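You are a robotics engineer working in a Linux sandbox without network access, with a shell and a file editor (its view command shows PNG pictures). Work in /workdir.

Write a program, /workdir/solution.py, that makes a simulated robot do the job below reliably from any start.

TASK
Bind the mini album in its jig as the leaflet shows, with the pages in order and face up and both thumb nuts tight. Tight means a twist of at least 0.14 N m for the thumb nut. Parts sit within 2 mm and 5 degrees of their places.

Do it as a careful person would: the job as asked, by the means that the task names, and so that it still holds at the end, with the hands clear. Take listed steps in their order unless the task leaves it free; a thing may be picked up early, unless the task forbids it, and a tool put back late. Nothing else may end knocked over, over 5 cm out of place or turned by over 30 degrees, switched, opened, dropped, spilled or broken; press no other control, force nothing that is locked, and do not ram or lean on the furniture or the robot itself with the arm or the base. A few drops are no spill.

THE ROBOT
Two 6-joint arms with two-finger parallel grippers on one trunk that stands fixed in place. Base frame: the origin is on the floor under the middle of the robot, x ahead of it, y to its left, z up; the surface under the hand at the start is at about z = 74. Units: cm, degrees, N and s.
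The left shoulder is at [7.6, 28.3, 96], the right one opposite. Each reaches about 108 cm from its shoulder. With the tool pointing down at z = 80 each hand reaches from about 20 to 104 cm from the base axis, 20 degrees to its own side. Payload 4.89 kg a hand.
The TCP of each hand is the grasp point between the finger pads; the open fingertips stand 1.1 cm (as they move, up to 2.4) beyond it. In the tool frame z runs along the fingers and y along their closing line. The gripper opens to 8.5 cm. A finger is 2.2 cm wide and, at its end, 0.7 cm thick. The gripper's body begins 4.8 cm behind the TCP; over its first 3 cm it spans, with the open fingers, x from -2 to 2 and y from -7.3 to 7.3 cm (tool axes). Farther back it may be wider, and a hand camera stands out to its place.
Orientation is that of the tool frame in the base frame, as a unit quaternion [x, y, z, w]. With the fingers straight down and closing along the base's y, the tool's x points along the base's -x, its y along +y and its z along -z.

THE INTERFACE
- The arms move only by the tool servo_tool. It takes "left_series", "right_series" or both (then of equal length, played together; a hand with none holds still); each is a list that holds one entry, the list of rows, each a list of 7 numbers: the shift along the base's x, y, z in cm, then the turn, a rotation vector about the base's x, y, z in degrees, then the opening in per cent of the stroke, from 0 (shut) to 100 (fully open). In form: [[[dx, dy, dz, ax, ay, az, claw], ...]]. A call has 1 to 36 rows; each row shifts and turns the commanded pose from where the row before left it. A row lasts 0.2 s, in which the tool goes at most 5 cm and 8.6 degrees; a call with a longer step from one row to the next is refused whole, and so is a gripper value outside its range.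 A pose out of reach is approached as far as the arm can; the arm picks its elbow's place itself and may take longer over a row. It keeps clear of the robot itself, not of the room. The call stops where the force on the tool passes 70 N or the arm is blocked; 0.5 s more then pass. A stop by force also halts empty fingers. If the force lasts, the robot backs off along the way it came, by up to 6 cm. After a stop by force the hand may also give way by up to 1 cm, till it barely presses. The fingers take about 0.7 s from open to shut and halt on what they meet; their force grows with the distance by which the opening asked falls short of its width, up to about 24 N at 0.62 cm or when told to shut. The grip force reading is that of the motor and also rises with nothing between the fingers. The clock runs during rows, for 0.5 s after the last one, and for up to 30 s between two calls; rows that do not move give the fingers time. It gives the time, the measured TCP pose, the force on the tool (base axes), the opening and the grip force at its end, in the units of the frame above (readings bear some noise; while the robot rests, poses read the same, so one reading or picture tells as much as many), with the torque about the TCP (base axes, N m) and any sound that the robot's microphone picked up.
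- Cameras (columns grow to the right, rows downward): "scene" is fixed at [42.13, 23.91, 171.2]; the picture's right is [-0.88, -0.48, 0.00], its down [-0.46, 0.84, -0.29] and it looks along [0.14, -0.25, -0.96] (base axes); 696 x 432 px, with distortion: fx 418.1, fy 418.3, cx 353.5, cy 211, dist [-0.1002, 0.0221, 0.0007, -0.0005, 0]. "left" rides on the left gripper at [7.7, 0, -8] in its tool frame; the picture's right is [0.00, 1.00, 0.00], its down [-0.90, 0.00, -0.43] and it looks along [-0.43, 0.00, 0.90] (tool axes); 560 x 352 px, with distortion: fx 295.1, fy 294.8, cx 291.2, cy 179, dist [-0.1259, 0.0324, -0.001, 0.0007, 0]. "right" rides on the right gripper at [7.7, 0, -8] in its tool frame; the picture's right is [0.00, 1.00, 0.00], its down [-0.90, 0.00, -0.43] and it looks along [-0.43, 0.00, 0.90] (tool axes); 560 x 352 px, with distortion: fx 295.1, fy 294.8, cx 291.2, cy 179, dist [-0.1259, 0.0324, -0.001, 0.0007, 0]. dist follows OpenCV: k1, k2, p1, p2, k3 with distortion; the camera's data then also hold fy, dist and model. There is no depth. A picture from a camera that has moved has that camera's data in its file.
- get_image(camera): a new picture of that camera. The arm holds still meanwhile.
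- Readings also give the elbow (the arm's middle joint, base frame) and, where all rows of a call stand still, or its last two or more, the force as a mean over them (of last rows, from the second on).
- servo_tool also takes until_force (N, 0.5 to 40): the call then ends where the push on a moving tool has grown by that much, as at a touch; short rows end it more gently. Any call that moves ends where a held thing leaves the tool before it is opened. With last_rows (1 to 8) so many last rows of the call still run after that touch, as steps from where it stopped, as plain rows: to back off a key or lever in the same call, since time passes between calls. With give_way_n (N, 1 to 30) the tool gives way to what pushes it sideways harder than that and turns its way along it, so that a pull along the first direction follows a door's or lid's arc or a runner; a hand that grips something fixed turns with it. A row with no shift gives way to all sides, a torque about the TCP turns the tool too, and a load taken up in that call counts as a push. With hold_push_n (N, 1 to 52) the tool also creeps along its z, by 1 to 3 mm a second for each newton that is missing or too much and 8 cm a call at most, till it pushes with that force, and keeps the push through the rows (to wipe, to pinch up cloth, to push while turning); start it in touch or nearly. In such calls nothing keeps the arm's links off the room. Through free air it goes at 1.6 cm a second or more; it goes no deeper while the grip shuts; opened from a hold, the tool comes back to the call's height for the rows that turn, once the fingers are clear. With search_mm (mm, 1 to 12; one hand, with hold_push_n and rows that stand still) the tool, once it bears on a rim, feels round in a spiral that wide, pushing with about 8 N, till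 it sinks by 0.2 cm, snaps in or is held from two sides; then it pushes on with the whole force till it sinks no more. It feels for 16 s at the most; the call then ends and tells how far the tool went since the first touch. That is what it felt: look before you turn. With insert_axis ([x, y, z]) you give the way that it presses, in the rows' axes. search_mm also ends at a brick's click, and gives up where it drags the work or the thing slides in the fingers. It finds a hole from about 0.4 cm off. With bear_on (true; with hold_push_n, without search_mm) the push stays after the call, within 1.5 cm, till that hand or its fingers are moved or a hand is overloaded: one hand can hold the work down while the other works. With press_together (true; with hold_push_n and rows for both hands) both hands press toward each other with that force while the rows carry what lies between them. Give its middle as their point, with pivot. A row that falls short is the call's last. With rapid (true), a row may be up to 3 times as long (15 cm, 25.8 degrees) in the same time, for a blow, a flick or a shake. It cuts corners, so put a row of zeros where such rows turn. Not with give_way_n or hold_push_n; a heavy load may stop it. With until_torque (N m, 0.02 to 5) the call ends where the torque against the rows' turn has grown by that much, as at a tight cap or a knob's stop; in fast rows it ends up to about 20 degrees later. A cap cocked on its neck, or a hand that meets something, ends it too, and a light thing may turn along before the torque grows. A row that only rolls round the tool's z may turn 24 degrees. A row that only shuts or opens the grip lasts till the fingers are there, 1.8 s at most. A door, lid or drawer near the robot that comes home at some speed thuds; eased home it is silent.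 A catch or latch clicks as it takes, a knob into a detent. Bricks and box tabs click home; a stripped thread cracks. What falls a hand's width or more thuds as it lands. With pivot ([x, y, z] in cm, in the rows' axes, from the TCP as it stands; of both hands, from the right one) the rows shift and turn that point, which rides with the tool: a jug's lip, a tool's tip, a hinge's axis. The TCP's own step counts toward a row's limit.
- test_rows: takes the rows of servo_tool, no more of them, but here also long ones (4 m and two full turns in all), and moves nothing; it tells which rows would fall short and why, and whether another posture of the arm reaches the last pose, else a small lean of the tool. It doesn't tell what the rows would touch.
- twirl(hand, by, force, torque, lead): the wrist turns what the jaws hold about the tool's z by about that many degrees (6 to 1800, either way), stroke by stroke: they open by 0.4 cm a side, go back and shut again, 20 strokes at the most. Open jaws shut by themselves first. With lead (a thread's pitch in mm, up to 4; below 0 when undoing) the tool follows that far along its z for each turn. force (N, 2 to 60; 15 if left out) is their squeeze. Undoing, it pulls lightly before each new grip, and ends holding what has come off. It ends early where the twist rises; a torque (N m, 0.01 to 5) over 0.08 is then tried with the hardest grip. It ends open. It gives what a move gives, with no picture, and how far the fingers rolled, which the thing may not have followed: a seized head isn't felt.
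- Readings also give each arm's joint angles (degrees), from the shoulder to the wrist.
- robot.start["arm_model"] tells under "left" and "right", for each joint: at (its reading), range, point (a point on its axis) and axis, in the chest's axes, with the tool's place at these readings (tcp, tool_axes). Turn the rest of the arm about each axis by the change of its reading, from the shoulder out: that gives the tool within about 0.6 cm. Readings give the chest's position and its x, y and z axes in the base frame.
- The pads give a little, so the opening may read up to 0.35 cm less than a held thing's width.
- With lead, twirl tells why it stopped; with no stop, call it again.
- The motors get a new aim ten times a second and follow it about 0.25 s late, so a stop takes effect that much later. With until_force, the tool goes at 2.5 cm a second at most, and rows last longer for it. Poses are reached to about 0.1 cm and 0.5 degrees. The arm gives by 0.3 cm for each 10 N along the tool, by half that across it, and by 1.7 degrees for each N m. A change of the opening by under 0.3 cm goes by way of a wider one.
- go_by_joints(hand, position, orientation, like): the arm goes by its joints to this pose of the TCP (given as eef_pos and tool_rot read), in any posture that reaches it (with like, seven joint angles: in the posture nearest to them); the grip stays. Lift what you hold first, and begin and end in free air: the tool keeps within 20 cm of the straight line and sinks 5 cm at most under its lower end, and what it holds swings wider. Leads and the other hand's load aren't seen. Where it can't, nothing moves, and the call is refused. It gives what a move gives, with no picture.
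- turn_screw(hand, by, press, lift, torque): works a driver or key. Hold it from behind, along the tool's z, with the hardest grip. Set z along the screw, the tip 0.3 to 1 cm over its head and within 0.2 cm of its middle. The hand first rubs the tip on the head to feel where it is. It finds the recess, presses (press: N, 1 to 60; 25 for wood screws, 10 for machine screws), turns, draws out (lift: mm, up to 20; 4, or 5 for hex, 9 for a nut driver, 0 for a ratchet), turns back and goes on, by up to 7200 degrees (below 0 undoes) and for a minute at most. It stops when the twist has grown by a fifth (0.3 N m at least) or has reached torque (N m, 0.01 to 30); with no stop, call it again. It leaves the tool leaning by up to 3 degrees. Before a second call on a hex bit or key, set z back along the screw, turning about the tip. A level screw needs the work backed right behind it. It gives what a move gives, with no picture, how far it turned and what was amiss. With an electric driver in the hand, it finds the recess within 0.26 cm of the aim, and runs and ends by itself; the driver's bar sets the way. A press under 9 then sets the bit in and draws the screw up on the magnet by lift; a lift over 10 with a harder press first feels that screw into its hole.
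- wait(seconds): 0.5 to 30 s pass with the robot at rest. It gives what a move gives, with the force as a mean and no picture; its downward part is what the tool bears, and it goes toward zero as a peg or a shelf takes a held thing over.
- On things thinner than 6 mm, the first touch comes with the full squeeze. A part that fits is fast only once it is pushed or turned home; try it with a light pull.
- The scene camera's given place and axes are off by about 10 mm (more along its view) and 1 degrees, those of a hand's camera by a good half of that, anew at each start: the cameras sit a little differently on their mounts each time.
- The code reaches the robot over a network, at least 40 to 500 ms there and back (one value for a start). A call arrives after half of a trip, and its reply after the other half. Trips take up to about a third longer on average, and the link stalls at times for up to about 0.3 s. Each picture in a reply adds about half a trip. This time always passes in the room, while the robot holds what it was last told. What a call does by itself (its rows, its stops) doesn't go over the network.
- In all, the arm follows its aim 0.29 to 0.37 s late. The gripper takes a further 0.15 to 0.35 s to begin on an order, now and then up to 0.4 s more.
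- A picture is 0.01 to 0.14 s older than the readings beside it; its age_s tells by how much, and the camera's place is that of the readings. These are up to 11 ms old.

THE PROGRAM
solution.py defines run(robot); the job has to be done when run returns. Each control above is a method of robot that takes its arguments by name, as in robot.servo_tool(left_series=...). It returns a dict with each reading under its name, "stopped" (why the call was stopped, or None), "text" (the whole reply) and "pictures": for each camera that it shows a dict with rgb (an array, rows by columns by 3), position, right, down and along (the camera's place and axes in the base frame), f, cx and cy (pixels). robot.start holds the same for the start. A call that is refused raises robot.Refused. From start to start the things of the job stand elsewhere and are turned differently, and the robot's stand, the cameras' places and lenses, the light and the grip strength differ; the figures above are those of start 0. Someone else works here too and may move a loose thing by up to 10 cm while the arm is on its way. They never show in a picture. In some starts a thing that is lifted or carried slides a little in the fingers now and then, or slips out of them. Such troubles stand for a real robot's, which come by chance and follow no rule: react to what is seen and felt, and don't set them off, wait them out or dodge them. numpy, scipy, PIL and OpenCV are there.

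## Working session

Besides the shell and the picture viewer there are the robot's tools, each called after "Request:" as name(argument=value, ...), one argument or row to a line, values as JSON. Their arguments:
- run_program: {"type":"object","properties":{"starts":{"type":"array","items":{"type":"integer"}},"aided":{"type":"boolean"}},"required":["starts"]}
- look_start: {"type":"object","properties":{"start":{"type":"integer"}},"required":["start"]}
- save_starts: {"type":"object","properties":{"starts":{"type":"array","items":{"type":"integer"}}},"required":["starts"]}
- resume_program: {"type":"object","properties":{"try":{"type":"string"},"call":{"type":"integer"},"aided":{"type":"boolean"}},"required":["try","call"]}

Start 0 reads:
t: 0.0
left_eef_pos: [45.33, 32.97, 102.38]
left_tool_rot: [0.0, 1.0, 0.0, 0.0]
left_force: [-0.3, -0.5, -1.1]
left_wrist_torque: [-0.01, -0.01, 0.01]
left_width: 8.48
left_grasp_force: 0.0
left_joint angles: [-6.5, -13.1, 0.0, 119.1, 106.1, 90.0, -6.5]
left_elbow: [-3.54, 39.92, 137.47]
right_eef_pos: [54.54, -12.97, 106.09]
right_tool_rot: [0.0, 1.0, 0.0, 0.0]
right_force: [-0.2, 0.2, 0.0]
right_wrist_torque: [-0.01, -0.01, -0.01]
right_width: 8.52
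right_grasp_force: 0.1
right_joint angles: [17.2, 8.8, 0.0, 92.6, 101.4, 90.0, 17.2]
right_elbow: [11.99, -39.64, 138.05]
chest position: [-0.0, 0.01, 96.0]
chest axes: [[1.0, -0.0002, 0.0], [0.0002, 1.0, 0.0], [0.0, 0.0, 1.0]]
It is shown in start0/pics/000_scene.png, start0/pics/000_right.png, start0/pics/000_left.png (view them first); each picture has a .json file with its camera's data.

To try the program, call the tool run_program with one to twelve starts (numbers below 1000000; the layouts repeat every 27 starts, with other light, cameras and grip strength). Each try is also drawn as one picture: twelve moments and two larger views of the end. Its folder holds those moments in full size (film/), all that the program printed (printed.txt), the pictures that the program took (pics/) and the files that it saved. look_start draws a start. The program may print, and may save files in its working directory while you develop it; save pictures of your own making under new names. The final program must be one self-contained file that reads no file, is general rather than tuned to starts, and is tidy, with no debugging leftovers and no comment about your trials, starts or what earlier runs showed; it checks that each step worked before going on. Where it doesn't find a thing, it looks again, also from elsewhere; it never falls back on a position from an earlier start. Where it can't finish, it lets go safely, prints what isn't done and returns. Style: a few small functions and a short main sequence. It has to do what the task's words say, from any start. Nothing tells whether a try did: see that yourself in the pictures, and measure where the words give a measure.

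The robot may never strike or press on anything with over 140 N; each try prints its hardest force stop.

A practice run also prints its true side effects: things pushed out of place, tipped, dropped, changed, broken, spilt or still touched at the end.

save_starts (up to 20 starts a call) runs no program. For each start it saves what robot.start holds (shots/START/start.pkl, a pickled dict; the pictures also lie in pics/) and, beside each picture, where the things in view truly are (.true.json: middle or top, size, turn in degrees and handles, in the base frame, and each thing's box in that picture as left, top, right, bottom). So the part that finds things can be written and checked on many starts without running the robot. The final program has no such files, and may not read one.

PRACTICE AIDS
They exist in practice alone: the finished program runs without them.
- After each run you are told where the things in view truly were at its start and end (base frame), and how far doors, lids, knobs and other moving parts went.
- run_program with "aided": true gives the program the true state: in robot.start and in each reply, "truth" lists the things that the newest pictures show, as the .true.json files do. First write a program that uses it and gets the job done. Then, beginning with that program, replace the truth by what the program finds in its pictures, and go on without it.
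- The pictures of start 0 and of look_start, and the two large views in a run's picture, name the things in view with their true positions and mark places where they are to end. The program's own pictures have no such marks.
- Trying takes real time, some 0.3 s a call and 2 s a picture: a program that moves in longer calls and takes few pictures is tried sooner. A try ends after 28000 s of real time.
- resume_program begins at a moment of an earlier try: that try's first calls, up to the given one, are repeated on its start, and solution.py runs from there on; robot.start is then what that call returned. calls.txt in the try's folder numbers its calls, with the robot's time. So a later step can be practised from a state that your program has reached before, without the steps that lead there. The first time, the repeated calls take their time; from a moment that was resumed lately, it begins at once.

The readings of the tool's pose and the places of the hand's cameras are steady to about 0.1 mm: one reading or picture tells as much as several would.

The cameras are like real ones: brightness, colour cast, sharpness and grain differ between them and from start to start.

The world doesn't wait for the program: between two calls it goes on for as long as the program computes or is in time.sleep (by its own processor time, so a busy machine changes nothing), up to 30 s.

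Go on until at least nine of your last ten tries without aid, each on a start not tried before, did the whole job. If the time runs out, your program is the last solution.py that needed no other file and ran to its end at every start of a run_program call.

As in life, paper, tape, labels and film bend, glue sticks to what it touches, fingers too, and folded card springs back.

```bash
cd /workdir; ls -laR . | head -50; cat start0/pics/*.json; nproc; free -g
```

```text
.:
total 16
drwxr-xr-x  4 agent agent 4096 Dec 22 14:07 .
drwxr-xr-x 22 root  root  4096 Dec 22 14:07 ..
drwxr-xr-x  2 agent agent 4096 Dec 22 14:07 pics
drwxr-xr-x  3 agent agent 4096 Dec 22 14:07 start0

./pics:
total 8
drwxr-xr-x 2 agent agent 4096 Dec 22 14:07 .
drwxr-xr-x 4 agent agent 4096 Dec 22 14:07 ..

./start0:
total 12
drwxr-xr-x 3 agent agent 4096 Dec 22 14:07 .
drwxr-xr-x 4 agent agent 4096 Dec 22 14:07 ..
drwxr-xr-x 2 agent agent 4096 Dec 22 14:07 pics

./start0/pics:
total 928
drwxr-xr-x 2 agent agent   4096 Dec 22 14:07 .
drwxr-xr-x 3 agent agent   4096 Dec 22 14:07 ..
-rw-r--r-- 1 agent agent    273 Jan  1  1970 000_left.json
-rw-r--r-- 1 agent agent 233328 Jan  1  1970 000_left.png
-rw-r--r-- 1 agent agent    272 Jan  1  1970 000_right.json
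-rw-r--r-- 1 agent agent 266203 Jan  1  1970 000_right.png
-rw-r--r-- 1 agent agent    275 Jan  1  1970 000_scene.json
-rw-r--r-- 1 agent agent 428376 Jan  1  1970 000_scene.png
{"position": [37.74, 33.07, 110.35], "right": [0.0004, 1.0, -0.0005], "down": [0.9025, -0.0001, 0.4305], "along": [0.4305, -0.0006, -0.9025], "f": 295.1, "cx": 291.2, "cy": 179.0, "fy": 294.8, "dist": [-0.1259, 0.0324, -0.001, 0.0007, 0], "model": "radial", "age_s": 0.015}{"position": [46.9, -13.0, 114.12], "right": [0.0001, 1.0, -0.0001], "down": [0.9026, -0.0001, 0.4303], "along": [0.4303, -0.0002, -0.9026], "f": 295.1, "cx": 291.2, "cy": 179.0, "fy": 294.8, "dist": [-0.1259, 0.0324, -0.001, 0.0007, 0], "model": "radial", "age_s": 0.038}{"position": [42.13, 23.91, 171.2], "right": [-0.8776, -0.4794, 0.0], "down": [-0.4592, 0.8405, -0.2877], "along": [0.1379, -0.2525, -0.9577], "f": 418.1, "cx": 353.5, "cy": 211.0, "fy": 418.3, "dist": [-0.1002, 0.0221, 0.0007, -0.0005, 0], "model": "radial", "age_s": 0.049}2
               total        used        free      shared  buff/cache   available
Mem:               3           0           3           0           0           3
Swap:              0           0           0
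```

View /workdir/start0/pics/000_scene.png

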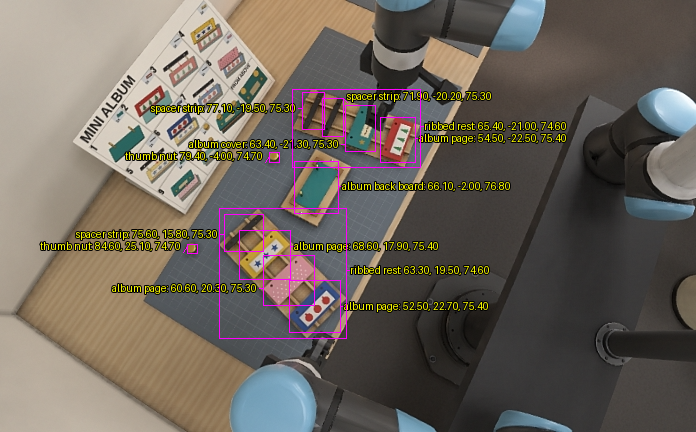

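View /workdir/start0/pics/000_right.png

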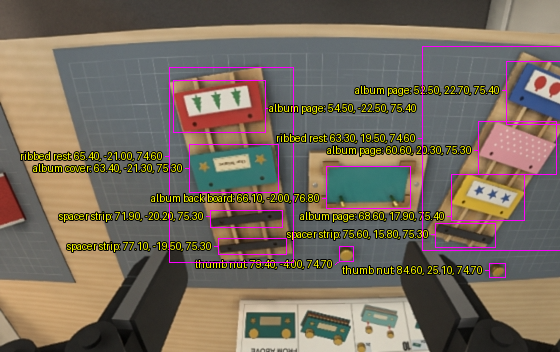

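View /workdir/start0/pics/000_left.png

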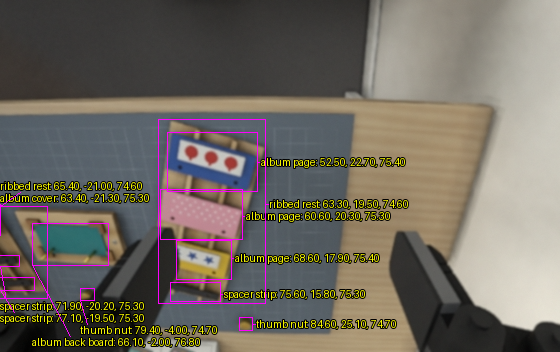

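Request:
save_starts(
  starts=[0,1,2,3,4,5,6,7,8,9,10,11,12,13,14,15,16,17,18,19],
)

```text
shots/0: start.pkl, pics/000_scene.true.json, pics/000_right.true.json, pics/000_left.true.json
shots/1: start.pkl, pics/000_scene.true.json, pics/000_right.true.json, pics/000_left.true.json
shots/2: start.pkl, pics/000_scene.true.json, pics/000_right.true.json, pics/000_left.true.json
shots/3: start.pkl, pics/000_scene.true.json, pics/000_right.true.json, pics/000_left.true.json
shots/4: start.pkl, pics/000_scene.true.json, pics/000_right.true.json, pics/000_left.true.json
shots/5: start.pkl, pics/000_scene.true.json, pics/000_right.true.json, pics/000_left.true.json
shots/6: start.pkl, pics/000_scene.true.json, pics/000_right.true.json, pics/000_left.true.json
shots/7: start.pkl, pics/000_scene.true.json, pics/000_right.true.json, pics/000_left.true.json
shots/8: start.pkl, pics/000_scene.true.json, pics/000_right.true.json, pics/000_left.true.json
shots/9: start.pkl, pics/000_scene.true.json, pics/000_right.true.json, pics/000_left.true.json
shots/10: start.pkl, pics/000_scene.true.json, pics/000_right.true.json, pics/000_left.true.json
shots/11: start.pkl, pics/000_scene.true.json, pics/000_right.true.json, pics/000_left.true.json
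shots/12: start.pkl, pics/000_scene.true.json, pics/000_right.true.json, pics/000_left.true.json
shots/13: start.pkl, pics/000_scene.true.json, pics/000_right.true.json, pics/000_left.true.json
shots/14: start.pkl, pics/000_scene.true.json, pics/000_right.true.json, pics/000_left.true.json
shots/15: start.pkl, pics/000_scene.true.json, pics/000_right.true.json, pics/000_left.true.json
shots/16: start.pkl, pics/000_scene.true.json, pics/000_right.true.json, pics/000_left.true.json
shots/17: start.pkl, pics/000_scene.true.json, pics/000_right.true.json, pics/000_left.true.json
shots/18: start.pkl, pics/000_scene.true.json, pics/000_right.true.json, pics/000_left.true.json
shots/19: start.pkl, pics/000_scene.true.json, pics/000_right.true.json, pics/000_left.true.json
```

```bash
cd /workdir; ls -R shots | head -30; cat shots/0/pics/*scene*.true.json; python3 -V; python3 -c "import cv2,scipy,numpy;print(cv2.__version__,scipy.__version__,numpy.__version__)"; pip list 2>/dev/null
```

```text
shots:
0
1
10
11
12
13
14
15
16
17
18
19
2
3
4
5
6
7
8
9

shots/0:
pics
start.pkl

shots/0/pics:
000_left.json
000_left.png
000_left.true.json
{"time_s": 0.0, "things": [{"name": "album page", "centre": [54.5, -22.5, 75.4], "size": [11.2, 5.2, 0.5], "yaw": -83.0, "tilt": 0, "foot_top_z": [75.2, 75.7], "box": [380, 117, 415, 162]}, {"name": "spacer strip", "centre": [75.6, 15.8, 75.3], "size": [11.2, 1.5, 0.2], "yaw": -106.0, "tilt": 0, "foot_top_z": [75.2, 75.4], "box": [224, 214, 263, 251]}, {"name": "album page", "centre": [68.6, 17.9, 75.4], "size": [11.2, 5.2, 0.5], "yaw": -106.0, "tilt": 0, "foot_top_z": [75.2, 75.7], "box": [239, 230, 290, 279]}, {"name": "spacer strip", "centre": [71.9, -20.2, 75.3], "size": [11.2, 1.5, 0.2], "yaw": -83.0, "tilt": 0, "foot_top_z": [75.2, 75.4], "box":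 [322, 98, 343, 136]}, {"name": "album page", "centre": [52.5, 22.7, 75.4], "size": [11.2, 5.2, 0.5], "yaw": -106.0, "tilt": 0, "foot_top_z": [75.2, 75.7], "box": [289, 280, 340, 332]}, {"name": "spacer strip", "centre": [77.1, -19.5, 75.3], "size": [11.2, 1.5, 0.2], "yaw": -83.0, "tilt": 0, "foot_top_z": [75.2, 75.4], "box": [302, 92, 324, 129]}, {"name": "album page", "centre": [60.6, 20.3, 75.3], "size": [11.2, 5.2, 0.2], "yaw": -106.0, "tilt": 0, "foot_top_z": [75.2, 75.4], "box": [263, 255, 314, 305]}, {"name": "album cover", "centre": [63.4, -21.3, 75.3], "size": [11.8, 5.8, 0.3], "yaw": -83.0, "tilt": 0, "foot_top_z": [75.2, 75.5], "box": [345, 105, 375, 151]}, {"name": "thumb nut", "centre": [84.6, 25.1, 74.7], "size": [2.2, 2.2, 1.4], "yaw": 131.0, "tilt": 0, "foot_top_z": [74.0, 75.4], "box": [187, 244, 197, 253]}, {"name": "thumb nut", "centre": [79.4, -4.0, 74.7], "size": [2.2, 2.2, 1.4], "yaw": -101.0, "tilt": 0, "foot_top_z": [74.0, 75.4], "box": [269, 152, 279, 162]}, {"name": "ribbed rest", "centre": [65.4, -21.0, 74.6], "size": [12.4, 30.0, 1.2], "yaw": -83.0, "tilt": 0, "foot_top_z": [74.0, 75.2], "box": [292, 89, 420, 167]}, {"name": "album back board", "centre": [66.1, -2.0, 76.8], "size": [11.8, 5.8, 3.2], "yaw": -90.0, "tilt": 0, "foot_top_z": [75.2, 78.4], "box": [294, 161, 338, 213]}, {"name": "ribbed rest", "centre": [63.3, 19.5, 74.6], "size": [12.4, 30.0, 1.2], "yaw": -106.0, "tilt": 0, "foot_top_z": [74.0, 75.2], "box": [219, 208, 346, 338]}]}Python 3.13.15
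4.12.0 1.16.1 2.3.5
```

```bash
cd /workdir; ls shots/0/pics; cat > /tmp/a.py <<'E'
import pickle, json, numpy as np
s=pickle.load(open('shots/0/start.pkl','rb'))
for k,v in s.items():
    if k=='pictures':
        for c,p in v.items(): print(c,{a:(b if a!='rgb' else b.shape) for a,b in p.items()})
    else: print(k,repr(v))
for i in range(20):
    print('---',i)
    t=json.load(open(f'shots/{i}/pics/000_scene.true.json'))
    for o in sorted(t['things'],key=lambda o:o['name']): print(o['name'],o['centre'],o['size'],o['yaw'],o['foot_top_z'], {k:v for k,v in o.items() if k not in('name','centre','size','yaw','foot_top_z','box','tilt')} or '')
E
python3 /tmp/a.py | head -150
```

```text
000_left.json
000_left.png
000_left.true.json
000_right.json
000_right.png
000_right.true.json
000_scene.json
000_scene.png
000_scene.true.json
stopped None
text 't: 0.0\nleft_eef_pos: [45.33, 32.97, 102.38]\nleft_tool_rot: [0.0, 1.0, 0.0, 0.0]\nleft_force: [-0.3, -0.5, -1.1]\nleft_wrist_torque: [-0.01, -0.01, 0.01]\nleft_width: 8.48\nleft_grasp_force: 0.0\nleft_joint angles: [-6.5, -13.1, 0.0, 119.1, 106.1, 90.0, -6.5]\nleft_elbow: [-3.54, 39.92, 137.47]\nright_eef_pos: [54.54, -12.97, 106.09]\nright_tool_rot: [0.0, 1.0, 0.0, 0.0]\nright_force: [-0.2, 0.2, 0.0]\nright_wrist_torque: [-0.01, -0.01, -0.01]\nright_width: 8.52\nright_grasp_force: 0.1\nright_joint angles: [17.2, 8.8, 0.0, 92.6, 101.4, 90.0, 17.2]\nright_elbow: [11.99, -39.64, 138.05]\nchest position: [-0.0, 0.01, 96.0]\nchest axes: [[1.0, -0.0002, 0.0], [0.0002, 1.0, 0.0], [0.0, 0.0, 1.0]]'
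t 0.0
left_eef_pos [45.33, 32.97, 102.38]
left_tool_rot [0.0, 1.0, 0.0, 0.0]
left_force [-0.3, -0.5, -1.1]
left_wrist_torque [-0.01, -0.01, 0.01]
left_width 8.48
left_grasp_force 0.0
left_joint angles [-6.5, -13.1, 0.0, 119.1, 106.1, 90.0, -6.5]
left_elbow [-3.54, 39.92, 137.47]
right_eef_pos [54.54, -12.97, 106.09]
right_tool_rot [0.0, 1.0, 0.0, 0.0]
right_force [-0.2, 0.2, 0.0]
right_wrist_torque [-0.01, -0.01, -0.01]
right_width 8.52
right_grasp_force 0.1
right_joint angles [17.2, 8.8, 0.0, 92.6, 101.4, 90.0, 17.2]
right_elbow [11.99, -39.64, 138.05]
chest position [-0.0, 0.01, 96.0]
chest axes [[1.0, -0.0002, 0.0], [0.0002, 1.0, 0.0], [0.0, 0.0, 1.0]]
scene {'position': array([ 42.13,  23.91, 171.2 ]), 'right': array([-0.8776, -0.4794,  0.    ]), 'down': array([-0.4592,  0.8405, -0.2877]), 'along': array([ 0.1379, -0.2525, -0.9577]), 'f': 418.1, 'cx': 353.5, 'cy': 211.0, 'fy': 418.3, 'dist': array([-0.1002,  0.0221,  0.0007, -0.0005,  0.    ]), 'model': 'radial', 'age_s': 0.049, 'rgb': (432, 696, 3)}
right {'position': array([ 46.9 , -13.  , 114.12]), 'right': array([ 1.e-04,  1.e+00, -1.e-04]), 'down': array([ 9.026e-01, -1.000e-04,  4.303e-01]), 'along': array([ 4.303e-01, -2.000e-04, -9.026e-01]), 'f': 295.1, 'cx': 291.2, 'cy': 179.0, 'fy': 294.8, 'dist': array([-0.1259,  0.0324, -0.001 ,  0.0007,  0.    ]), 'model': 'radial', 'age_s': 0.038, 'rgb': (352, 560, 3)}
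left {'position': array([ 37.74,  33.07, 110.35]), 'right': array([ 4.e-04,  1.e+00, -5.e-04]), 'down': array([ 9.025e-01, -1.000e-04,  4.305e-01]), 'along': array([ 4.305e-01, -6.000e-04, -9.025e-01]), 'f': 295.1, 'cx': 291.2, 'cy': 179.0, 'fy': 294.8, 'dist': array([-0.1259,  0.0324, -0.001 ,  0.0007,  0.    ]), 'model': 'radial', 'age_s': 0.015, 'rgb': (352, 560, 3)}
arm_model {'left': {'at': [-6.47, -13.11, 0.0, 119.14, 106.07, 90.01, -6.49], 'range': [[-170.0, 170.0], [-95.0, 112.0], [0.0, 0.0], [2.0, 164.0], [-66.0, 273.0], [-170.0, 170.0], [-175.0, 175.0]], 'point': [[6.0, 42.0, 0.0], [7.56, 28.29, 0.0], [7.56, 28.29, 0.0], [-3.5, 40.22, 41.39], [33.94, 44.46, 30.56], [35.37, 31.85, 30.56], [45.31, 32.97, 20.57]], 'axis': [[0.0, 0.0, -1.0], [-0.1127, 0.9936, 0.0], [0.0, 0.0, 0.0], [-0.1127, 0.9936, 0.0], [0.1127, -0.9936, 0.0], [0.9936, 0.1127, 0.0006], [-0.0006, -0.0002, 1.0]], 'slides': [False, False, False, False, False, False, False], 'tcp': [45.32, 32.98, 6.36], 'tool_axes': [[-1.0, 0.0004, -0.0006], [0.0004, 1.0, 0.0002], [0.0006, 0.0002, -1.0]]}, 'right': {'at': [17.17, 8.78, 0.0, 92.57, 101.39, 89.97, 17.2], 'range': [[-170.0, 170.0], [-95.0, 112.0], [0.0, 0.0], [2.0, 164.0], [-66.0, 273.0], [-170.0, 170.0], [-175.0, 175.0]], 'point': [[6.0, -42.0, 0.0], [1.93, -28.82, 0.0], [1.93, -28.82, 0.0], [11.99, -39.42, 42.0], [48.71, -28.07, 34.29], [44.96, -15.94, 34.29], [54.52, -12.98, 24.3]], 'axis': [[0.0, 0.0, 1.0], [-0.2952, 0.9554, 0.0], [0.0, 0.0, 0.0], [-0.2952, 0.9554, 0.0], [0.2952, -0.9554, 0.0], [-0.9554, -0.2952, -0.0008], [0.0006, 0.0008, -1.0]], 'slides': [False, False, False, False, False, False, False], 'tcp': [54.53, -12.96, 10.09], 'tool_axes': [[-1.0, 0.0005, -0.0006], [0.0005, 1.0, 0.0008], [0.0006, 0.0008, -1.0]]}}
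--- 0
album back board [66.1, -2.0, 76.8] [11.8, 5.8, 3.2] -90.0 [75.2, 78.4] 
album cover [63.4, -21.3, 75.3] [11.8, 5.8, 0.3] -83.0 [75.2, 75.5] 
album page [54.5, -22.5, 75.4] [11.2, 5.2, 0.5] -83.0 [75.2, 75.7] 
album page [68.6, 17.9, 75.4] [11.2, 5.2, 0.5] -106.0 [75.2, 75.7] 
album page [52.5, 22.7, 75.4] [11.2, 5.2, 0.5] -106.0 [75.2, 75.7] 
album page [60.6, 20.3, 75.3] [11.2, 5.2, 0.2] -106.0 [75.2, 75.4] 
ribbed rest [65.4, -21.0, 74.6] [12.4, 30.0, 1.2] -83.0 [74.0, 75.2] 
ribbed rest [63.3, 19.5, 74.6] [12.4, 30.0, 1.2] -106.0 [74.0, 75.2] 
spacer strip [75.6, 15.8, 75.3] [11.2, 1.5, 0.2] -106.0 [75.2, 75.4] 
spacer strip [71.9, -20.2, 75.3] [11.2, 1.5, 0.2] -83.0 [75.2, 75.4] 
spacer strip [77.1, -19.5, 75.3] [11.2, 1.5, 0.2] -83.0 [75.2, 75.4] 
thumb nut [84.6, 25.1, 74.7] [2.2, 2.2, 1.4] 131.0 [74.0, 75.4] 
thumb nut [79.4, -4.0, 74.7] [2.2, 2.2, 1.4] -101.0 [74.0, 75.4] 
--- 1
album cover [82.8, -18.6, 75.3] [11.8, 5.8, 0.3] -90.0 [75.2, 75.5] 
album page [73.8, -18.6, 75.4] [11.2, 5.2, 0.5] -90.0 [75.2, 75.7] 
album page [90.8, 32.0, 75.4] [11.2, 5.2, 0.5] -74.0 [75.2, 75.7] 
album page [74.7, 27.3, 75.4] [11.2, 5.2, 0.5] -74.0 [75.2, 75.7] 
album page [82.8, 29.7, 75.3] [11.2, 5.2, 0.2] -74.0 [75.2, 75.4] 
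ribbed rest [85.5, 30.5, 74.6] [12.4, 30.0, 1.2] -74.0 [74.0, 75.2] 
spacer strip [97.8, 34.1, 75.3] [11.2, 1.5, 0.2] -74.0 [75.2, 75.4] 
spacer strip [91.3, -18.5, 75.3] [11.2, 1.5, 0.2] -90.0 [75.2, 75.4] 
spacer strip [96.6, -18.5, 75.3] [11.2, 1.5, 0.2] -90.0 [75.2, 75.4] 
thumb nut [98.6, 4.9, 74.7] [2.2, 2.2, 1.4] -148.0 [74.0, 75.4] 
thumb nut [65.8, -7.3, 74.7] [2.2, 2.2, 1.4] 1.0 [74.0, 75.4] 
--- 2
album back board [76.1, -2.0, 76.8] [11.8, 5.8, 3.2] -90.0 [75.2, 78.4] 
album cover [75.4, -28.0, 75.3] [11.8, 5.8, 0.3] -96.0 [75.2, 75.5] 
album page [66.5, -27.0, 75.4] [11.2, 5.2, 0.5] -96.0 [75.2, 75.7] 
album page [79.7, 23.3, 75.4] [11.2, 5.2, 0.5] -97.0 [75.2, 75.7] 
album page [63.0, 25.5, 75.4] [11.2, 5.2, 0.5] -97.0 [75.2, 75.7] 
album page [71.3, 24.4, 75.3] [11.2, 5.2, 0.2] -97.0 [75.2, 75.4] 
ribbed rest [74.2, 24.0, 74.6] [12.4, 30.0, 1.2] -97.0 [74.0, 75.2] 
ribbed rest [77.4, -28.2, 74.6] [12.4, 30.0, 1.2] -96.0 [74.0, 75.2] 
spacer strip [86.9, 22.4, 75.3] [11.2, 1.5, 0.2] -97.0 [75.2, 75.4] 
spacer strip [83.9, -28.9, 75.3] [11.2, 1.5, 0.2] -96.0 [75.2, 75.4] 
spacer strip [89.1, -29.5, 75.3] [11.2, 1.5, 0.2] -96.0 [75.2, 75.4] 
thumb nut [82.8, 12.6, 74.7] [2.2, 2.2, 1.4] -169.0 [74.0, 75.4] 
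thumb nut [87.0, 4.5, 74.7] [2.2, 2.2, 1.4] 103.0 [74.0, 75.4] 
--- 3
album back board [76.1, -2.0, 76.8] [11.8, 5.8, 3.2] -90.0 [75.2, 78.4] 
album cover [74.9, -27.9, 75.3] [11.8, 5.8, 0.3] -108.0 [75.2, 75.5] 
album page [66.3, -25.1, 75.4] [11.2, 5.2, 0.5] -108.0 [75.2, 75.7] 
album page [85.7, 21.0, 75.4] [11.2, 5.2, 0.5] -94.0 [75.2, 75.7] 
album page [68.9, 22.3, 75.4] [11.2, 5.2, 0.5] -94.0 [75.2, 75.7] 
album page [77.3, 21.7, 75.3] [11.2, 5.2, 0.2] -94.0 [75.2, 75.4] 
ribbed rest [76.8, -28.5, 74.6] [12.4, 30.0, 1.2] -108.0 [74.0, 75.2] 
ribbed rest [80.2, 21.4, 74.6] [12.4, 30.0, 1.2] -94.0 [74.0, 75.2] 
spacer strip [92.9, 20.5, 75.3] [11.2, 1.5, 0.2] -94.0 [75.2, 75.4] 
spacer strip [83.0, -30.5, 75.3] [11.2, 1.5, 0.2] -108.0 [75.2, 75.4] 
spacer strip [88.1, -32.1, 75.3] [11.2, 1.5, 0.2] -108.0 [75.2, 75.4] 
thumb nut [82.0, 10.4, 74.7] [2.2, 2.2, 1.4] 80.0 [74.0, 75.4] 
thumb nut [82.1, -14.4, 74.7] [2.2, 2.2, 1.4] 72.0 [74.0, 75.4] 
--- 4
album back board [71.1, 3.0, 76.8] [11.8, 5.8, 3.2] -90.0 [75.2, 78.4] 
album cover [70.5, -24.3, 75.3] [11.8, 5.8, 0.3] -95.0 [75.2, 75.5] 
album page [61.6, -23.6, 75.4] [11.2, 5.2, 0.5] -95.0 [75.2, 75.7] 
album page [78.1, 28.4, 75.4] [11.2, 5.2, 0.5] -86.0 [75.2, 75.7] 
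album page [61.3, 27.3, 75.4] [11.2, 5.2, 0.5] -86.0 [75.2, 75.7] 
album page [69.7, 27.9, 75.3] [11.2, 5.2, 0.2] -86.0 [75.2, 75.4] 
ribbed rest [72.5, -24.5, 74.6] [12.4, 30.0, 1.2] -95.0 [74.0, 75.2] 
ribbed rest [72.6, 28.1, 74.6] [12.4, 30.0, 1.2] -86.0 [74.0, 75.2] 
spacer strip [85.4, 28.9, 75.3] [11.2, 1.5, 0.2] -86.0 [75.2, 75.4] 
spacer strip [79.0, -25.0, 75.3] [11.2, 1.5, 0.2] -95.0 [75.2, 75.4] 
spacer strip [84.3, -25.4, 75.3] [11.2, 1.5, 0.2] -95.0 [75.2, 75.4] 
thumb nut [80.3, 4.8, 74.7] [2.2, 2.2, 1.4] -20.0 [74.0, 75.4] 
thumb nut [87.6, 1.8, 74.7] [2.2, 2.2, 1.4] 154.0 [74.0, 75.4] 
--- 5
album back board [81.1, -2.0, 76.8] [11.8, 5.8, 3.2] -90.0 [75.2, 78.4] 
album cover [81.3, -26.2, 75.3] [11.8, 5.8, 0.3] -87.0 [75.2, 75.5] 
album page [72.3, -26.6, 75.4] [11.2, 5.2, 0.5] -87.0 [75.2, 75.7] 
album page [84.0, 27.2, 75.4] [11.2, 5.2, 0.5] -71.0 [75.2, 75.7] 
album page [68.1, 21.8, 75.4] [11.2, 5.2, 0.5] -71.0 [75.2, 75.7] 
album page [76.0, 24.5, 75.3] [11.2, 5.2, 0.2] -71.0 [75.2, 75.4] 
ribbed rest [78.8, 25.4, 74.6] [12.4, 30.0, 1.2] -71.0 [74.0, 75.2] 
ribbed rest [83.3, -26.1, 74.6] [12.4, 30.0, 1.2] -87.0 [74.0, 75.2] 
spacer strip [90.9, 29.5, 75.3] [11.2, 1.5, 0.2] -71.0 [75.2, 75.4] 
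spacer strip [89.7, -25.8, 75.3] [11.2, 1.5, 0.2] -87.0 [75.2, 75.4] 
spacer strip [95.0, -25.5, 75.3] [11.2, 1.5, 0.2] -87.0 [75.2, 75.4] 
thumb nut [76.7, -15.6, 74.7] [2.2, 2.2, 1.4] 103.0 [74.0, 75.4] 
thumb nut [94.9, -0.2, 74.7] [2.2, 2.2, 1.4] 160.0 [74.0, 75.4] 
--- 6
album back board [81.1, 3.0, 76.8] [11.8, 5.8, 3.2] -90.0 [75.2, 78.4] 
album cover [77.1, -17.4, 75.3] [11.8, 5.8, 0.3] -92.0 [75.2, 75.5] 
album page [68.1, -17.2, 75.4] [11.2, 5.2, 0.5] -92.0 [75.2, 75.7] 
album page [84.9, 25.5, 75.4] [11.2, 5.2, 0.5] -87.0 [75.2, 75.7] 
album page [68.1, 24.6, 75.4] [11.2, 5.2, 0.5] -87.0 [75.2, 75.7] 
album page [76.5, 25.1, 75.3] [11.2, 5.2, 0.2] -87.0 [75.2, 75.4] 
ribbed rest [79.4, 25.2, 74.6] [12.4, 30.0, 1.2] -87.0 [74.0, 75.2] 
ribbed rest [79.1, -17.5, 74.6] [12.4, 30.0, 1.2] -92.0 [74.0, 75.2] 
spacer strip [92.1, 25.9, 75.3] [11.2, 1.5, 0.2] -87.0 [75.2, 75.4] 
spacer strip [85.6, -17.7, 75.3] [11.2, 1.5, 0.2] -92.0 [75.2, 75.4] 
spacer strip [90.9, -17.8, 75.3] [11.2, 1.5, 0.2] -92.0 [75.2, 75.4] 
thumb nut [99.2, 19.3, 74.7] [2.2, 2.2, 1.4] -105.0 [74.0, 75.4] 
thumb nut [90.2, 8.7, 74.7] [2.2, 2.2, 1.4] 109.0 [74.0, 75.4] 
--- 7
album back board [76.1, 8.0, 76.8] [11.8, 5.8, 3.2] -90.0 [75.2, 78.4] 
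album cover [75.5, -17.8, 75.3] [11.8, 5.8, 0.3] -84.0 [75.2, 75.5] 
album page [66.5, -18.6, 75.4] [11.2, 5.2, 0.5] -84.0 [75.2, 75.7] 
album page [83.3, 32.9, 75.4] [11.2, 5.2, 0.5] -87.0 [75.2, 75.7] 
album page [66.5, 32.2, 75.4] [11.2, 5.2, 0.5] -87.0 [75.2, 75.7] 
album page [74.9, 32.6, 75.3] [11.2, 5.2, 0.2] -87.0 [75.2, 75.4] 
ribbed rest [77.8, 32.7, 74.6] [12.4, 30.0, 1.2] -87.0 [74.0, 75.2] 
ribbed rest [77.5, -17.6, 74.6] [12.4, 30.0, 1.2] -84.0 [74.0, 75.2] 
spacer strip [90.6, 33.3, 75.3] [11.2, 1.5, 0.2] -87.0 [75.2, 75.4] 
spacer strip [83.9, -16.9, 75.3] [11.2, 1.5, 0.2] -84.0 [75.2, 75.4] 
spacer strip [89.2, -16.4, 75.3] [11.2, 1.5, 0.2] -84.0 [75.2, 75.4] 
thumb nut [94.5, 0.7, 74.7] [2.2, 2.2, 1.4] -48.0 [74.0, 75.4] 
thumb nut [92.6, 19.4, 74.7] [2.2, 2.2, 1.4] -42.0 [74.0, 75.4] 
--- 8
album back board [76.1, -2.0, 76.8] [11.8, 5.8, 3.2] -90.0 [75.2, 78.4] 
album cover [81.4, -20.8, 75.3] [11.8, 5.8, 0.3] -81.0 [75.2, 75.5] 
album page [72.5, -22.2, 75.4] [11.2, 5.2, 0.5] -81.0 [75.2, 75.7] 
album page [85.4, 25.5, 75.4] [11.2, 5.2, 0.5] -83.0 [75.2, 75.7] 
album page [68.7, 23.5, 75.4] [11.2, 5.2, 0.5] -83.0 [75.2, 75.7] 
album page [77.1, 24.5, 75.3] [11.2, 5.2, 0.2] -83.0 [75.2, 75.4] 
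ribbed rest [83.3, -20.5, 74.6] [12.4, 30.0, 1.2] -81.0 [74.0, 75.2] 
ribbed rest [80.0, 24.9, 74.6] [12.4, 30.0, 1.2] -83.0 [74.0, 75.2] 
spacer strip [92.7, 26.4, 75.3] [11.2, 1.5, 0.2] -83.0 [75.2, 75.4] 
spacer strip [89.8, -19.5, 75.3] [11.2, 1.5, 0.2] -81.0 [75.2, 75.4] 
spacer strip [95.0, -18.6, 75.3] [11.2, 1.5, 0.2] -81.0 [75.2, 75.4] 
thumb nut [58.1, -12.2, 74.7] [2.2, 2.2, 1.4] 44.0 [74.0, 75.4] 
thumb nut [68.6, 12.2, 74.7] [2.2, 2.2, 1.4] -85.0 [74.0, 75.4] 
--- 9
```

```bash
cd /workdir; mkdir -p my; cat > /tmp/b.py <<'E'
import cv2, numpy as np
ims=[cv2.imread(f'shots/{i}/pics/000_scene.png') for i in range(20)]
for k in range(0,20,6):
    g=ims[k:k+6]
    while len(g)<6: g.append(np.zeros_like(g[0]))
    cv2.imwrite(f'my/scenes{k}.png',np.vstack([np.hstack(g[j:j+2]) for j in (0,2,4)]))
im=ims[0][0:220,60:290]
cv2.imwrite('my/leaf0.png',cv2.resize(im,None,fx=5,fy=5,interpolation=cv2.INTER_CUBIC))
E
python3 /tmp/b.py
```

```text
(no output)
```

View /workdir/my/scenes0.png

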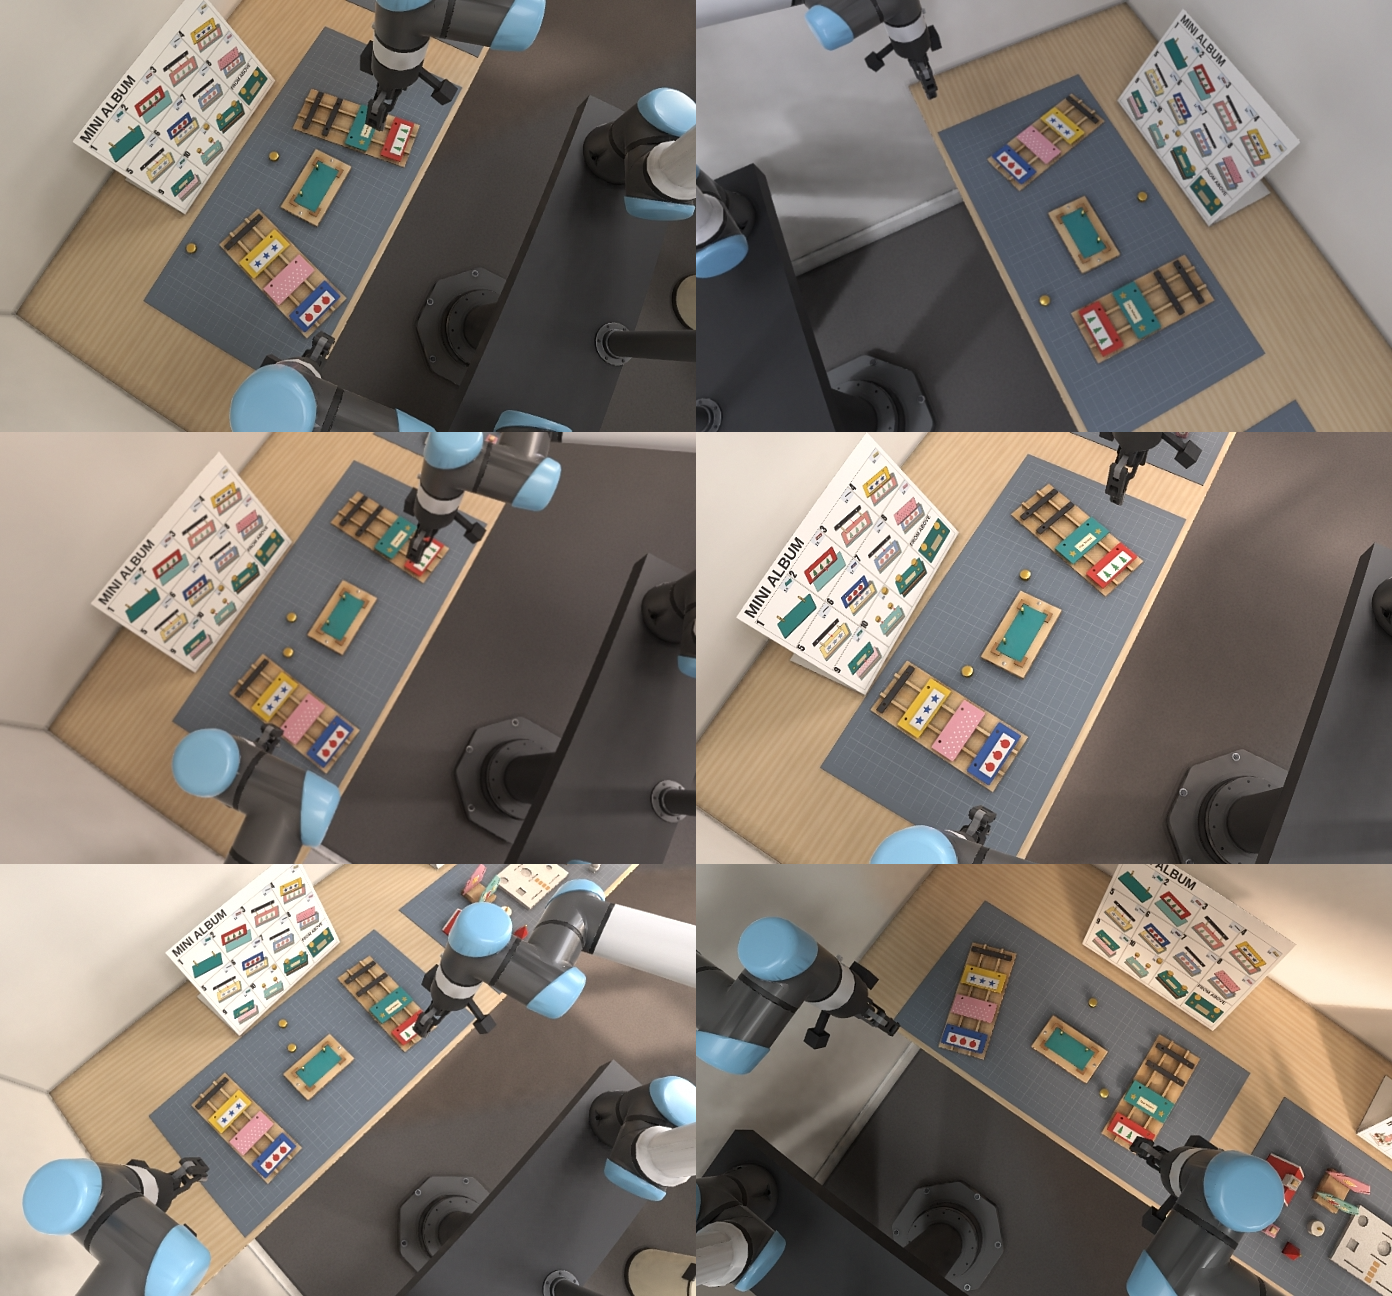

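View /workdir/my/leaf0.png

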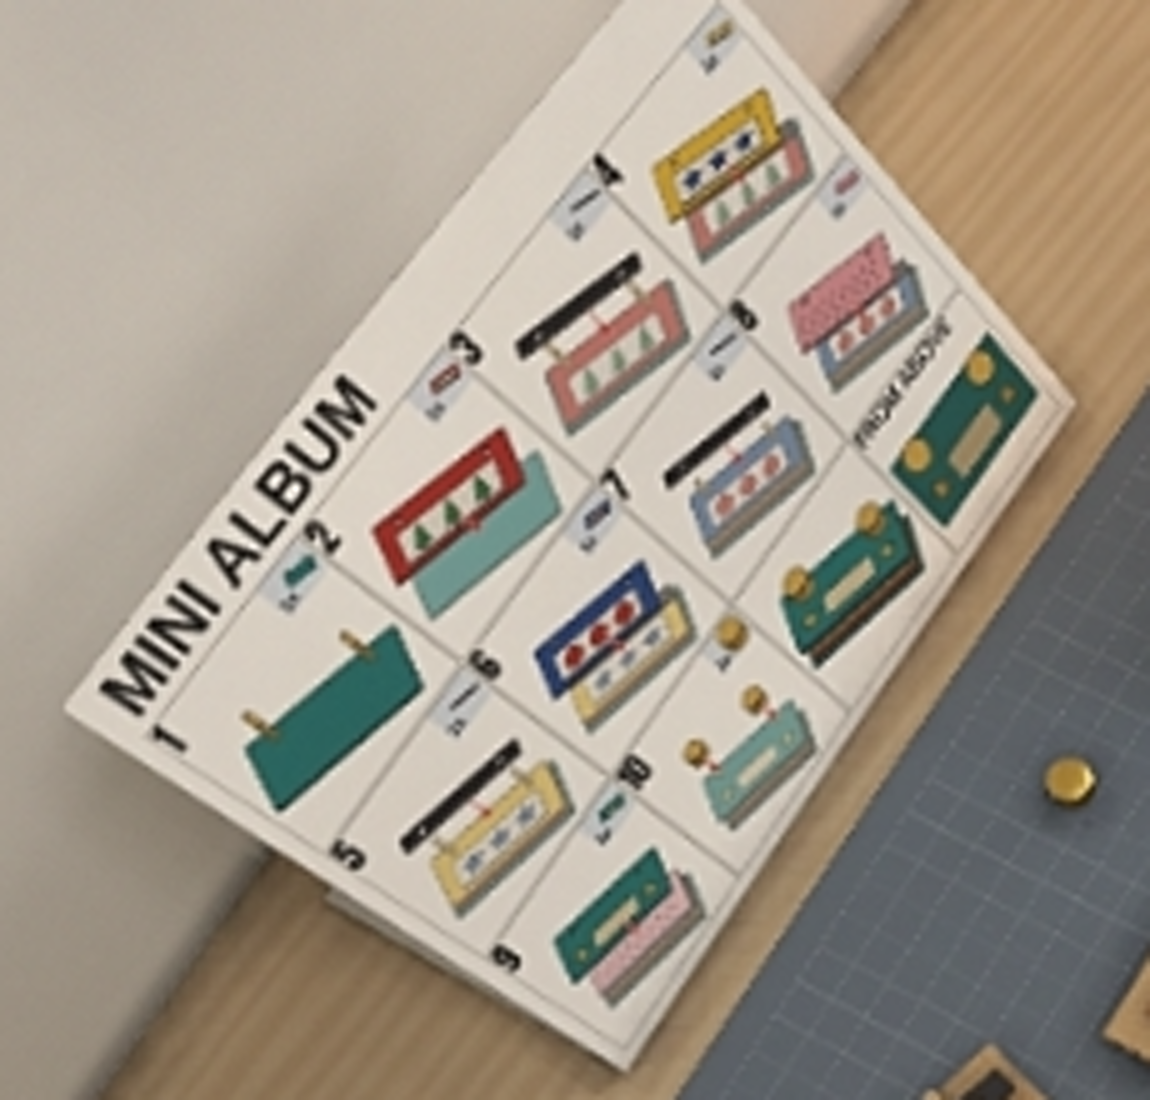

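Request:
save_starts(
  starts=[20,21,22,23,24,25,26,27,28,29,30,31,32,33,34,35,36,37,38,39],
)

```text
shots/20: start.pkl, pics/000_scene.true.json, pics/000_right.true.json, pics/000_left.true.json
shots/21: start.pkl, pics/000_scene.true.json, pics/000_right.true.json, pics/000_left.true.json
shots/22: start.pkl, pics/000_scene.true.json, pics/000_right.true.json, pics/000_left.true.json
shots/23: start.pkl, pics/000_scene.true.json, pics/000_right.true.json, pics/000_left.true.json
shots/24: start.pkl, pics/000_scene.true.json, pics/000_right.true.json, pics/000_left.true.json
shots/25: start.pkl, pics/000_scene.true.json, pics/000_right.true.json, pics/000_left.true.json
shots/26: start.pkl, pics/000_scene.true.json, pics/000_right.true.json, pics/000_left.true.json
shots/27: start.pkl, pics/000_scene.true.json, pics/000_right.true.json, pics/000_left.true.json
shots/28: start.pkl, pics/000_scene.true.json, pics/000_right.true.json, pics/000_left.true.json
shots/29: start.pkl, pics/000_scene.true.json, pics/000_right.true.json, pics/000_left.true.json
shots/30: start.pkl, pics/000_scene.true.json, pics/000_right.true.json, pics/000_left.true.json
shots/31: start.pkl, pics/000_scene.true.json, pics/000_right.true.json, pics/000_left.true.json
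shots/32: start.pkl, pics/000_scene.true.json, pics/000_right.true.json, pics/000_left.true.json
shots/33: start.pkl, pics/000_scene.true.json, pics/000_right.true.json, pics/000_left.true.json
shots/34: start.pkl, pics/000_scene.true.json, pics/000_right.true.json, pics/000_left.true.json
shots/35: start.pkl, pics/000_scene.true.json, pics/000_right.true.json, pics/000_left.true.json
shots/36: start.pkl, pics/000_scene.true.json, pics/000_right.true.json, pics/000_left.true.json
shots/37: start.pkl, pics/000_scene.true.json, pics/000_right.true.json, pics/000_left.true.json
shots/38: start.pkl, pics/000_scene.true.json, pics/000_right.true.json, pics/000_left.true.json
shots/39: start.pkl, pics/000_scene.true.json, pics/000_right.true.json, pics/000_left.true.json
```

```bash
cd /workdir; cat > /tmp/b.py <<'E'
import cv2, numpy as np, json, pickle
ims=[cv2.imread(f'shots/{i}/pics/000_scene.png') for i in range(30)]
for k in range(6,30,12):
    g=[cv2.resize(i,None,fx=0.75,fy=0.75,interpolation=cv2.INTER_AREA) for i in ims[k:k+12]]
    cv2.imwrite(f'my/scenes{k}.png',np.vstack([np.hstack(g[j:j+3]) for j in (0,3,6,9)]))
for i in range(30):
    s=pickle.load(open(f'shots/{i}/start.pkl','rb'))
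    T={}
    for c in ('scene','left','right'):
        for o in json.load(open(f'shots/{i}/pics/000_{c}.true.json'))['things']:
            T[(o['name'],tuple(o['centre']))]=o
    f=lambda n:' '.join(f"({o['centre'][0]:.0f},{o['centre'][1]:.0f},{o['yaw']:.0f})" for o in T.values() if o['name']==n)
    print(i,'jig',f('album back board'),'rest',f('ribbed rest'),'nut',f('thumb nut'),'z',{o['foot_top_z'][0] for o in T.values() if o['name']=='ribbed rest'},'L',np.round(s['left_eef_pos']).tolist(),'R',np.round(s['right_eef_pos']).tolist(),s['chest position'][2],np.round(s['pictures']['scene']['position']).tolist(), {o['name'] for o in T.values()}-{'album back board','ribbed rest','thumb nut','album page','album cover','spacer strip'})
E
python3 /tmp/b.py
```

```text
0 jig (66,-2,-90) rest (65,-21,-83) (63,20,-106) nut (85,25,131) (79,-4,-101) z {74.0} L [45.0, 33.0, 102.0] R [55.0, -13.0, 106.0] 96.0 [42.0, 24.0, 171.0] set()
1 jig  rest (86,30,-74) nut (99,5,-148) (66,-7,1) z {74.0} L [62.0, 41.0, 101.0] R [43.0, -56.0, 112.0] 96.01 [53.0, -39.0, 191.0] set()
2 jig (76,-2,-90) rest (74,24,-97) (77,-28,-96) nut (83,13,-169) (87,4,103) z {74.0} L [69.0, 36.0, 98.0] R [64.0, -17.0, 100.0] 96.0 [53.0, 28.0, 175.0] set()
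3 jig (76,-2,-90) rest (77,-28,-108) (80,21,-94) nut (82,10,80) (82,-14,72) z {74.0} L [61.0, 39.0, 100.0] R [66.0, -24.0, 106.0] 96.02 [51.0, 31.0, 175.0] set()
4 jig (71,3,-90) rest (72,-24,-95) (73,28,-86) nut (80,5,-20) (88,2,154) z {74.0} L [61.0, 41.0, 107.0] R [53.0, -17.0, 103.0] 96.0 [41.0, 19.0, 175.0] set()
5 jig (81,-2,-90) rest (79,25,-71) (83,-26,-87) nut (77,-16,103) (95,-0,160) z {74.0} L [60.0, 29.0, 106.0] R [67.0, -29.0, 108.0] 95.99 [60.0, -9.0, 178.0] set()
6 jig (81,3,-90) rest (79,25,-87) (79,-18,-92) nut (99,19,-105) (90,9,109) z {74.0} L [55.0, 34.0, 100.0] R [56.0, -7.0, 106.0] 96.0 [48.0, -13.0, 206.0] set()
7 jig (76,8,-90) rest (78,33,-87) (78,-18,-84) nut (94,1,-48) (93,19,-42) z {74.0} L [57.0, 39.0, 104.0] R [55.0, -11.0, 106.0] 96.01 [42.0, 22.0, 171.0] set()
8 jig (76,-2,-90) rest (83,-20,-81) (80,25,-83) nut (58,-12,44) (69,12,-85) z {74.0} L [53.0, 30.0, 109.0] R [61.0, -20.0, 102.0] 96.01 [45.0, 19.0, 172.0] set()
9 jig (71,3,-90) rest (77,29,-92) (73,-25,-88) nut (54,26,-79) (58,-9,43) z {74.0} L [58.0, 34.0, 102.0] R [56.0, -5.0, 108.0] 96.0 [51.0, 23.0, 175.0] set()
10 jig (76,3,-90) rest (84,-23,-75) (82,23,-104) nut (93,7,-83) (62,-1,-16) z {74.0} L [57.0, 36.0, 107.0] R [60.0, -12.0, 104.0] 96.0 [57.0, 26.0, 173.0] set()
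11 jig (81,-2,-90) rest (85,-29,-77) (84,21,-90) nut (66,-7,-101) (92,0,69) z {74.0} L [56.0, 21.0, 107.0] R [67.0, -25.0, 99.0] 96.01 [65.0, 25.0, 170.0] set()
12 jig (76,3,-90) rest (77,31,-106) (85,-19,-88) nut (90,8,-54) (64,4,176) z {74.0} L [63.0, 47.0, 107.0] R [55.0, -12.0, 106.0] 96.01 [59.0, 5.0, 182.0] set()
13 jig (76,-2,-90) rest (76,23,-66) (76,-23,-112) nut (88,-1,-33) (91,6,141) z {74.0} L [55.0, 26.0, 100.0] R [53.0, -18.0, 105.0] 95.99 [51.0, 4.0, 176.0] set()
14 jig (81,3,-90) rest (81,-19,-95) (85,30,-81) nut (100,7,-111) (62,-3,-19) z {74.0} L [58.0, 34.0, 106.0] R [55.0, -10.0, 105.0] 96.0 [50.0, 14.0, 173.0] set()
15 jig  rest (84,-29,-64) (90,26,-94) nut (80,11,-28) (68,-2,89) z {74.0} L [63.0, 40.0, 105.0] R [57.0, -22.0, 104.0] 96.01 [65.0, -5.0, 181.0] set()
16 jig  rest (83,-25,-109) nut (73,-6,146) (96,6,44) z {74.0} L [59.0, 31.0, 108.0] R [54.0, -15.0, 105.0] 95.98 [43.0, 6.0, 211.0] set()
17 jig (76,-2,-90) rest (75,26,-76) nut (90,1,47) (58,-20,-45) z {74.0} L [52.0, 30.0, 104.0] R [55.0, -11.0, 109.0] 96.0 [51.0, 29.0, 176.0] set()
18 jig (86,-2,-90) rest (86,-23,-94) (88,22,-92) nut (75,-10,107) (96,-2,-17) z {74.0} L [60.0, 32.0, 102.0] R [59.0, -15.0, 101.0] 96.01 [57.0, -2.0, 175.0] set()
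19 jig (81,-2,-90) rest (81,-28,-78) (81,24,-110) nut (82,-15,-51) (68,-14,69) z {74.0} L [61.0, 25.0, 106.0] R [63.0, -24.0, 104.0] 96.0 [63.0, -1.0, 180.0] set()
20 jig (71,3,-90) rest (74,-21,-90) (77,22,-106) nut (89,6,152) (61,4,35) z {74.0} L [58.0, 37.0, 100.0] R [53.0, -18.0, 99.0] 95.99 [54.0, 1.0, 176.0] set()
21 jig (76,-2,-90) rest (77,24,-74) (72,-28,-96) nut (92,-5,98) (89,6,-54) z {74.0} L [68.0, 35.0, 104.0] R [61.0, -26.0, 106.0] 95.99 [60.0, 8.0, 177.0] set()
22 jig (81,3,-90) rest (80,-24,-93) (83,30,-90) nut (71,14,-137) (93,4,-37) z {74.0} L [56.0, 43.0, 108.0] R [59.0, -19.0, 105.0] 95.99 [47.0, 47.0, 205.0] set()
23 jig  rest (88,34,-107) nut (70,10,46) (78,-7,79) z {74.0} L [67.0, 43.0, 107.0] R [43.0, -54.0, 111.0] 96.0 [44.0, -12.0, 193.0] set()
24 jig (81,3,-90) rest (84,27,-76) (86,-22,-88) nut (71,-7,-169) (100,-8,-13) z {74.0} L [65.0, 30.0, 102.0] R [54.0, -16.0, 101.0] 96.0 [50.0, 12.0, 173.0] set()
25 jig (66,-2,-90) rest (65,-28,-100) (70,25,-88) nut (77,-9,-120) (58,8,-6) z {74.0} L [70.0, 38.0, 99.0] R [69.0, -24.0, 100.0] 95.99 [43.0, 3.0, 179.0] {'leaflet'}
26 jig (86,3,-90) rest (85,27,-101) nut (76,-5,-129) (71,-1,-32) z {74.0} L [57.0, 26.0, 107.0] R [58.0, -13.0, 106.0] 95.99 [63.0, 6.0, 177.0] set()
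27 jig (66,-2,-90) rest (65,-21,-83) (63,20,-106) nut (85,25,131) (79,-4,-101) z {74.0} L [55.0, 41.0, 108.0] R [68.0, -22.0, 103.0] 95.99 [30.0, 7.0, 173.0] {'leaflet'}
28 jig (81,3,-90) rest (85,-18,-90) (86,30,-74) nut (99,5,-148) (66,-7,1) z {74.0} L [63.0, 32.0, 105.0] R [65.0, -16.0, 104.0] 95.98 [47.0, 16.0, 170.0] set()
29 jig (76,-2,-90) rest (77,-28,-96) (74,24,-97) nut (83,13,-169) (87,4,103) z {74.0} L [67.0, 39.0, 105.0] R [60.0, -22.0, 100.0] 96.0 [55.0, 15.0, 180.0] set()
```

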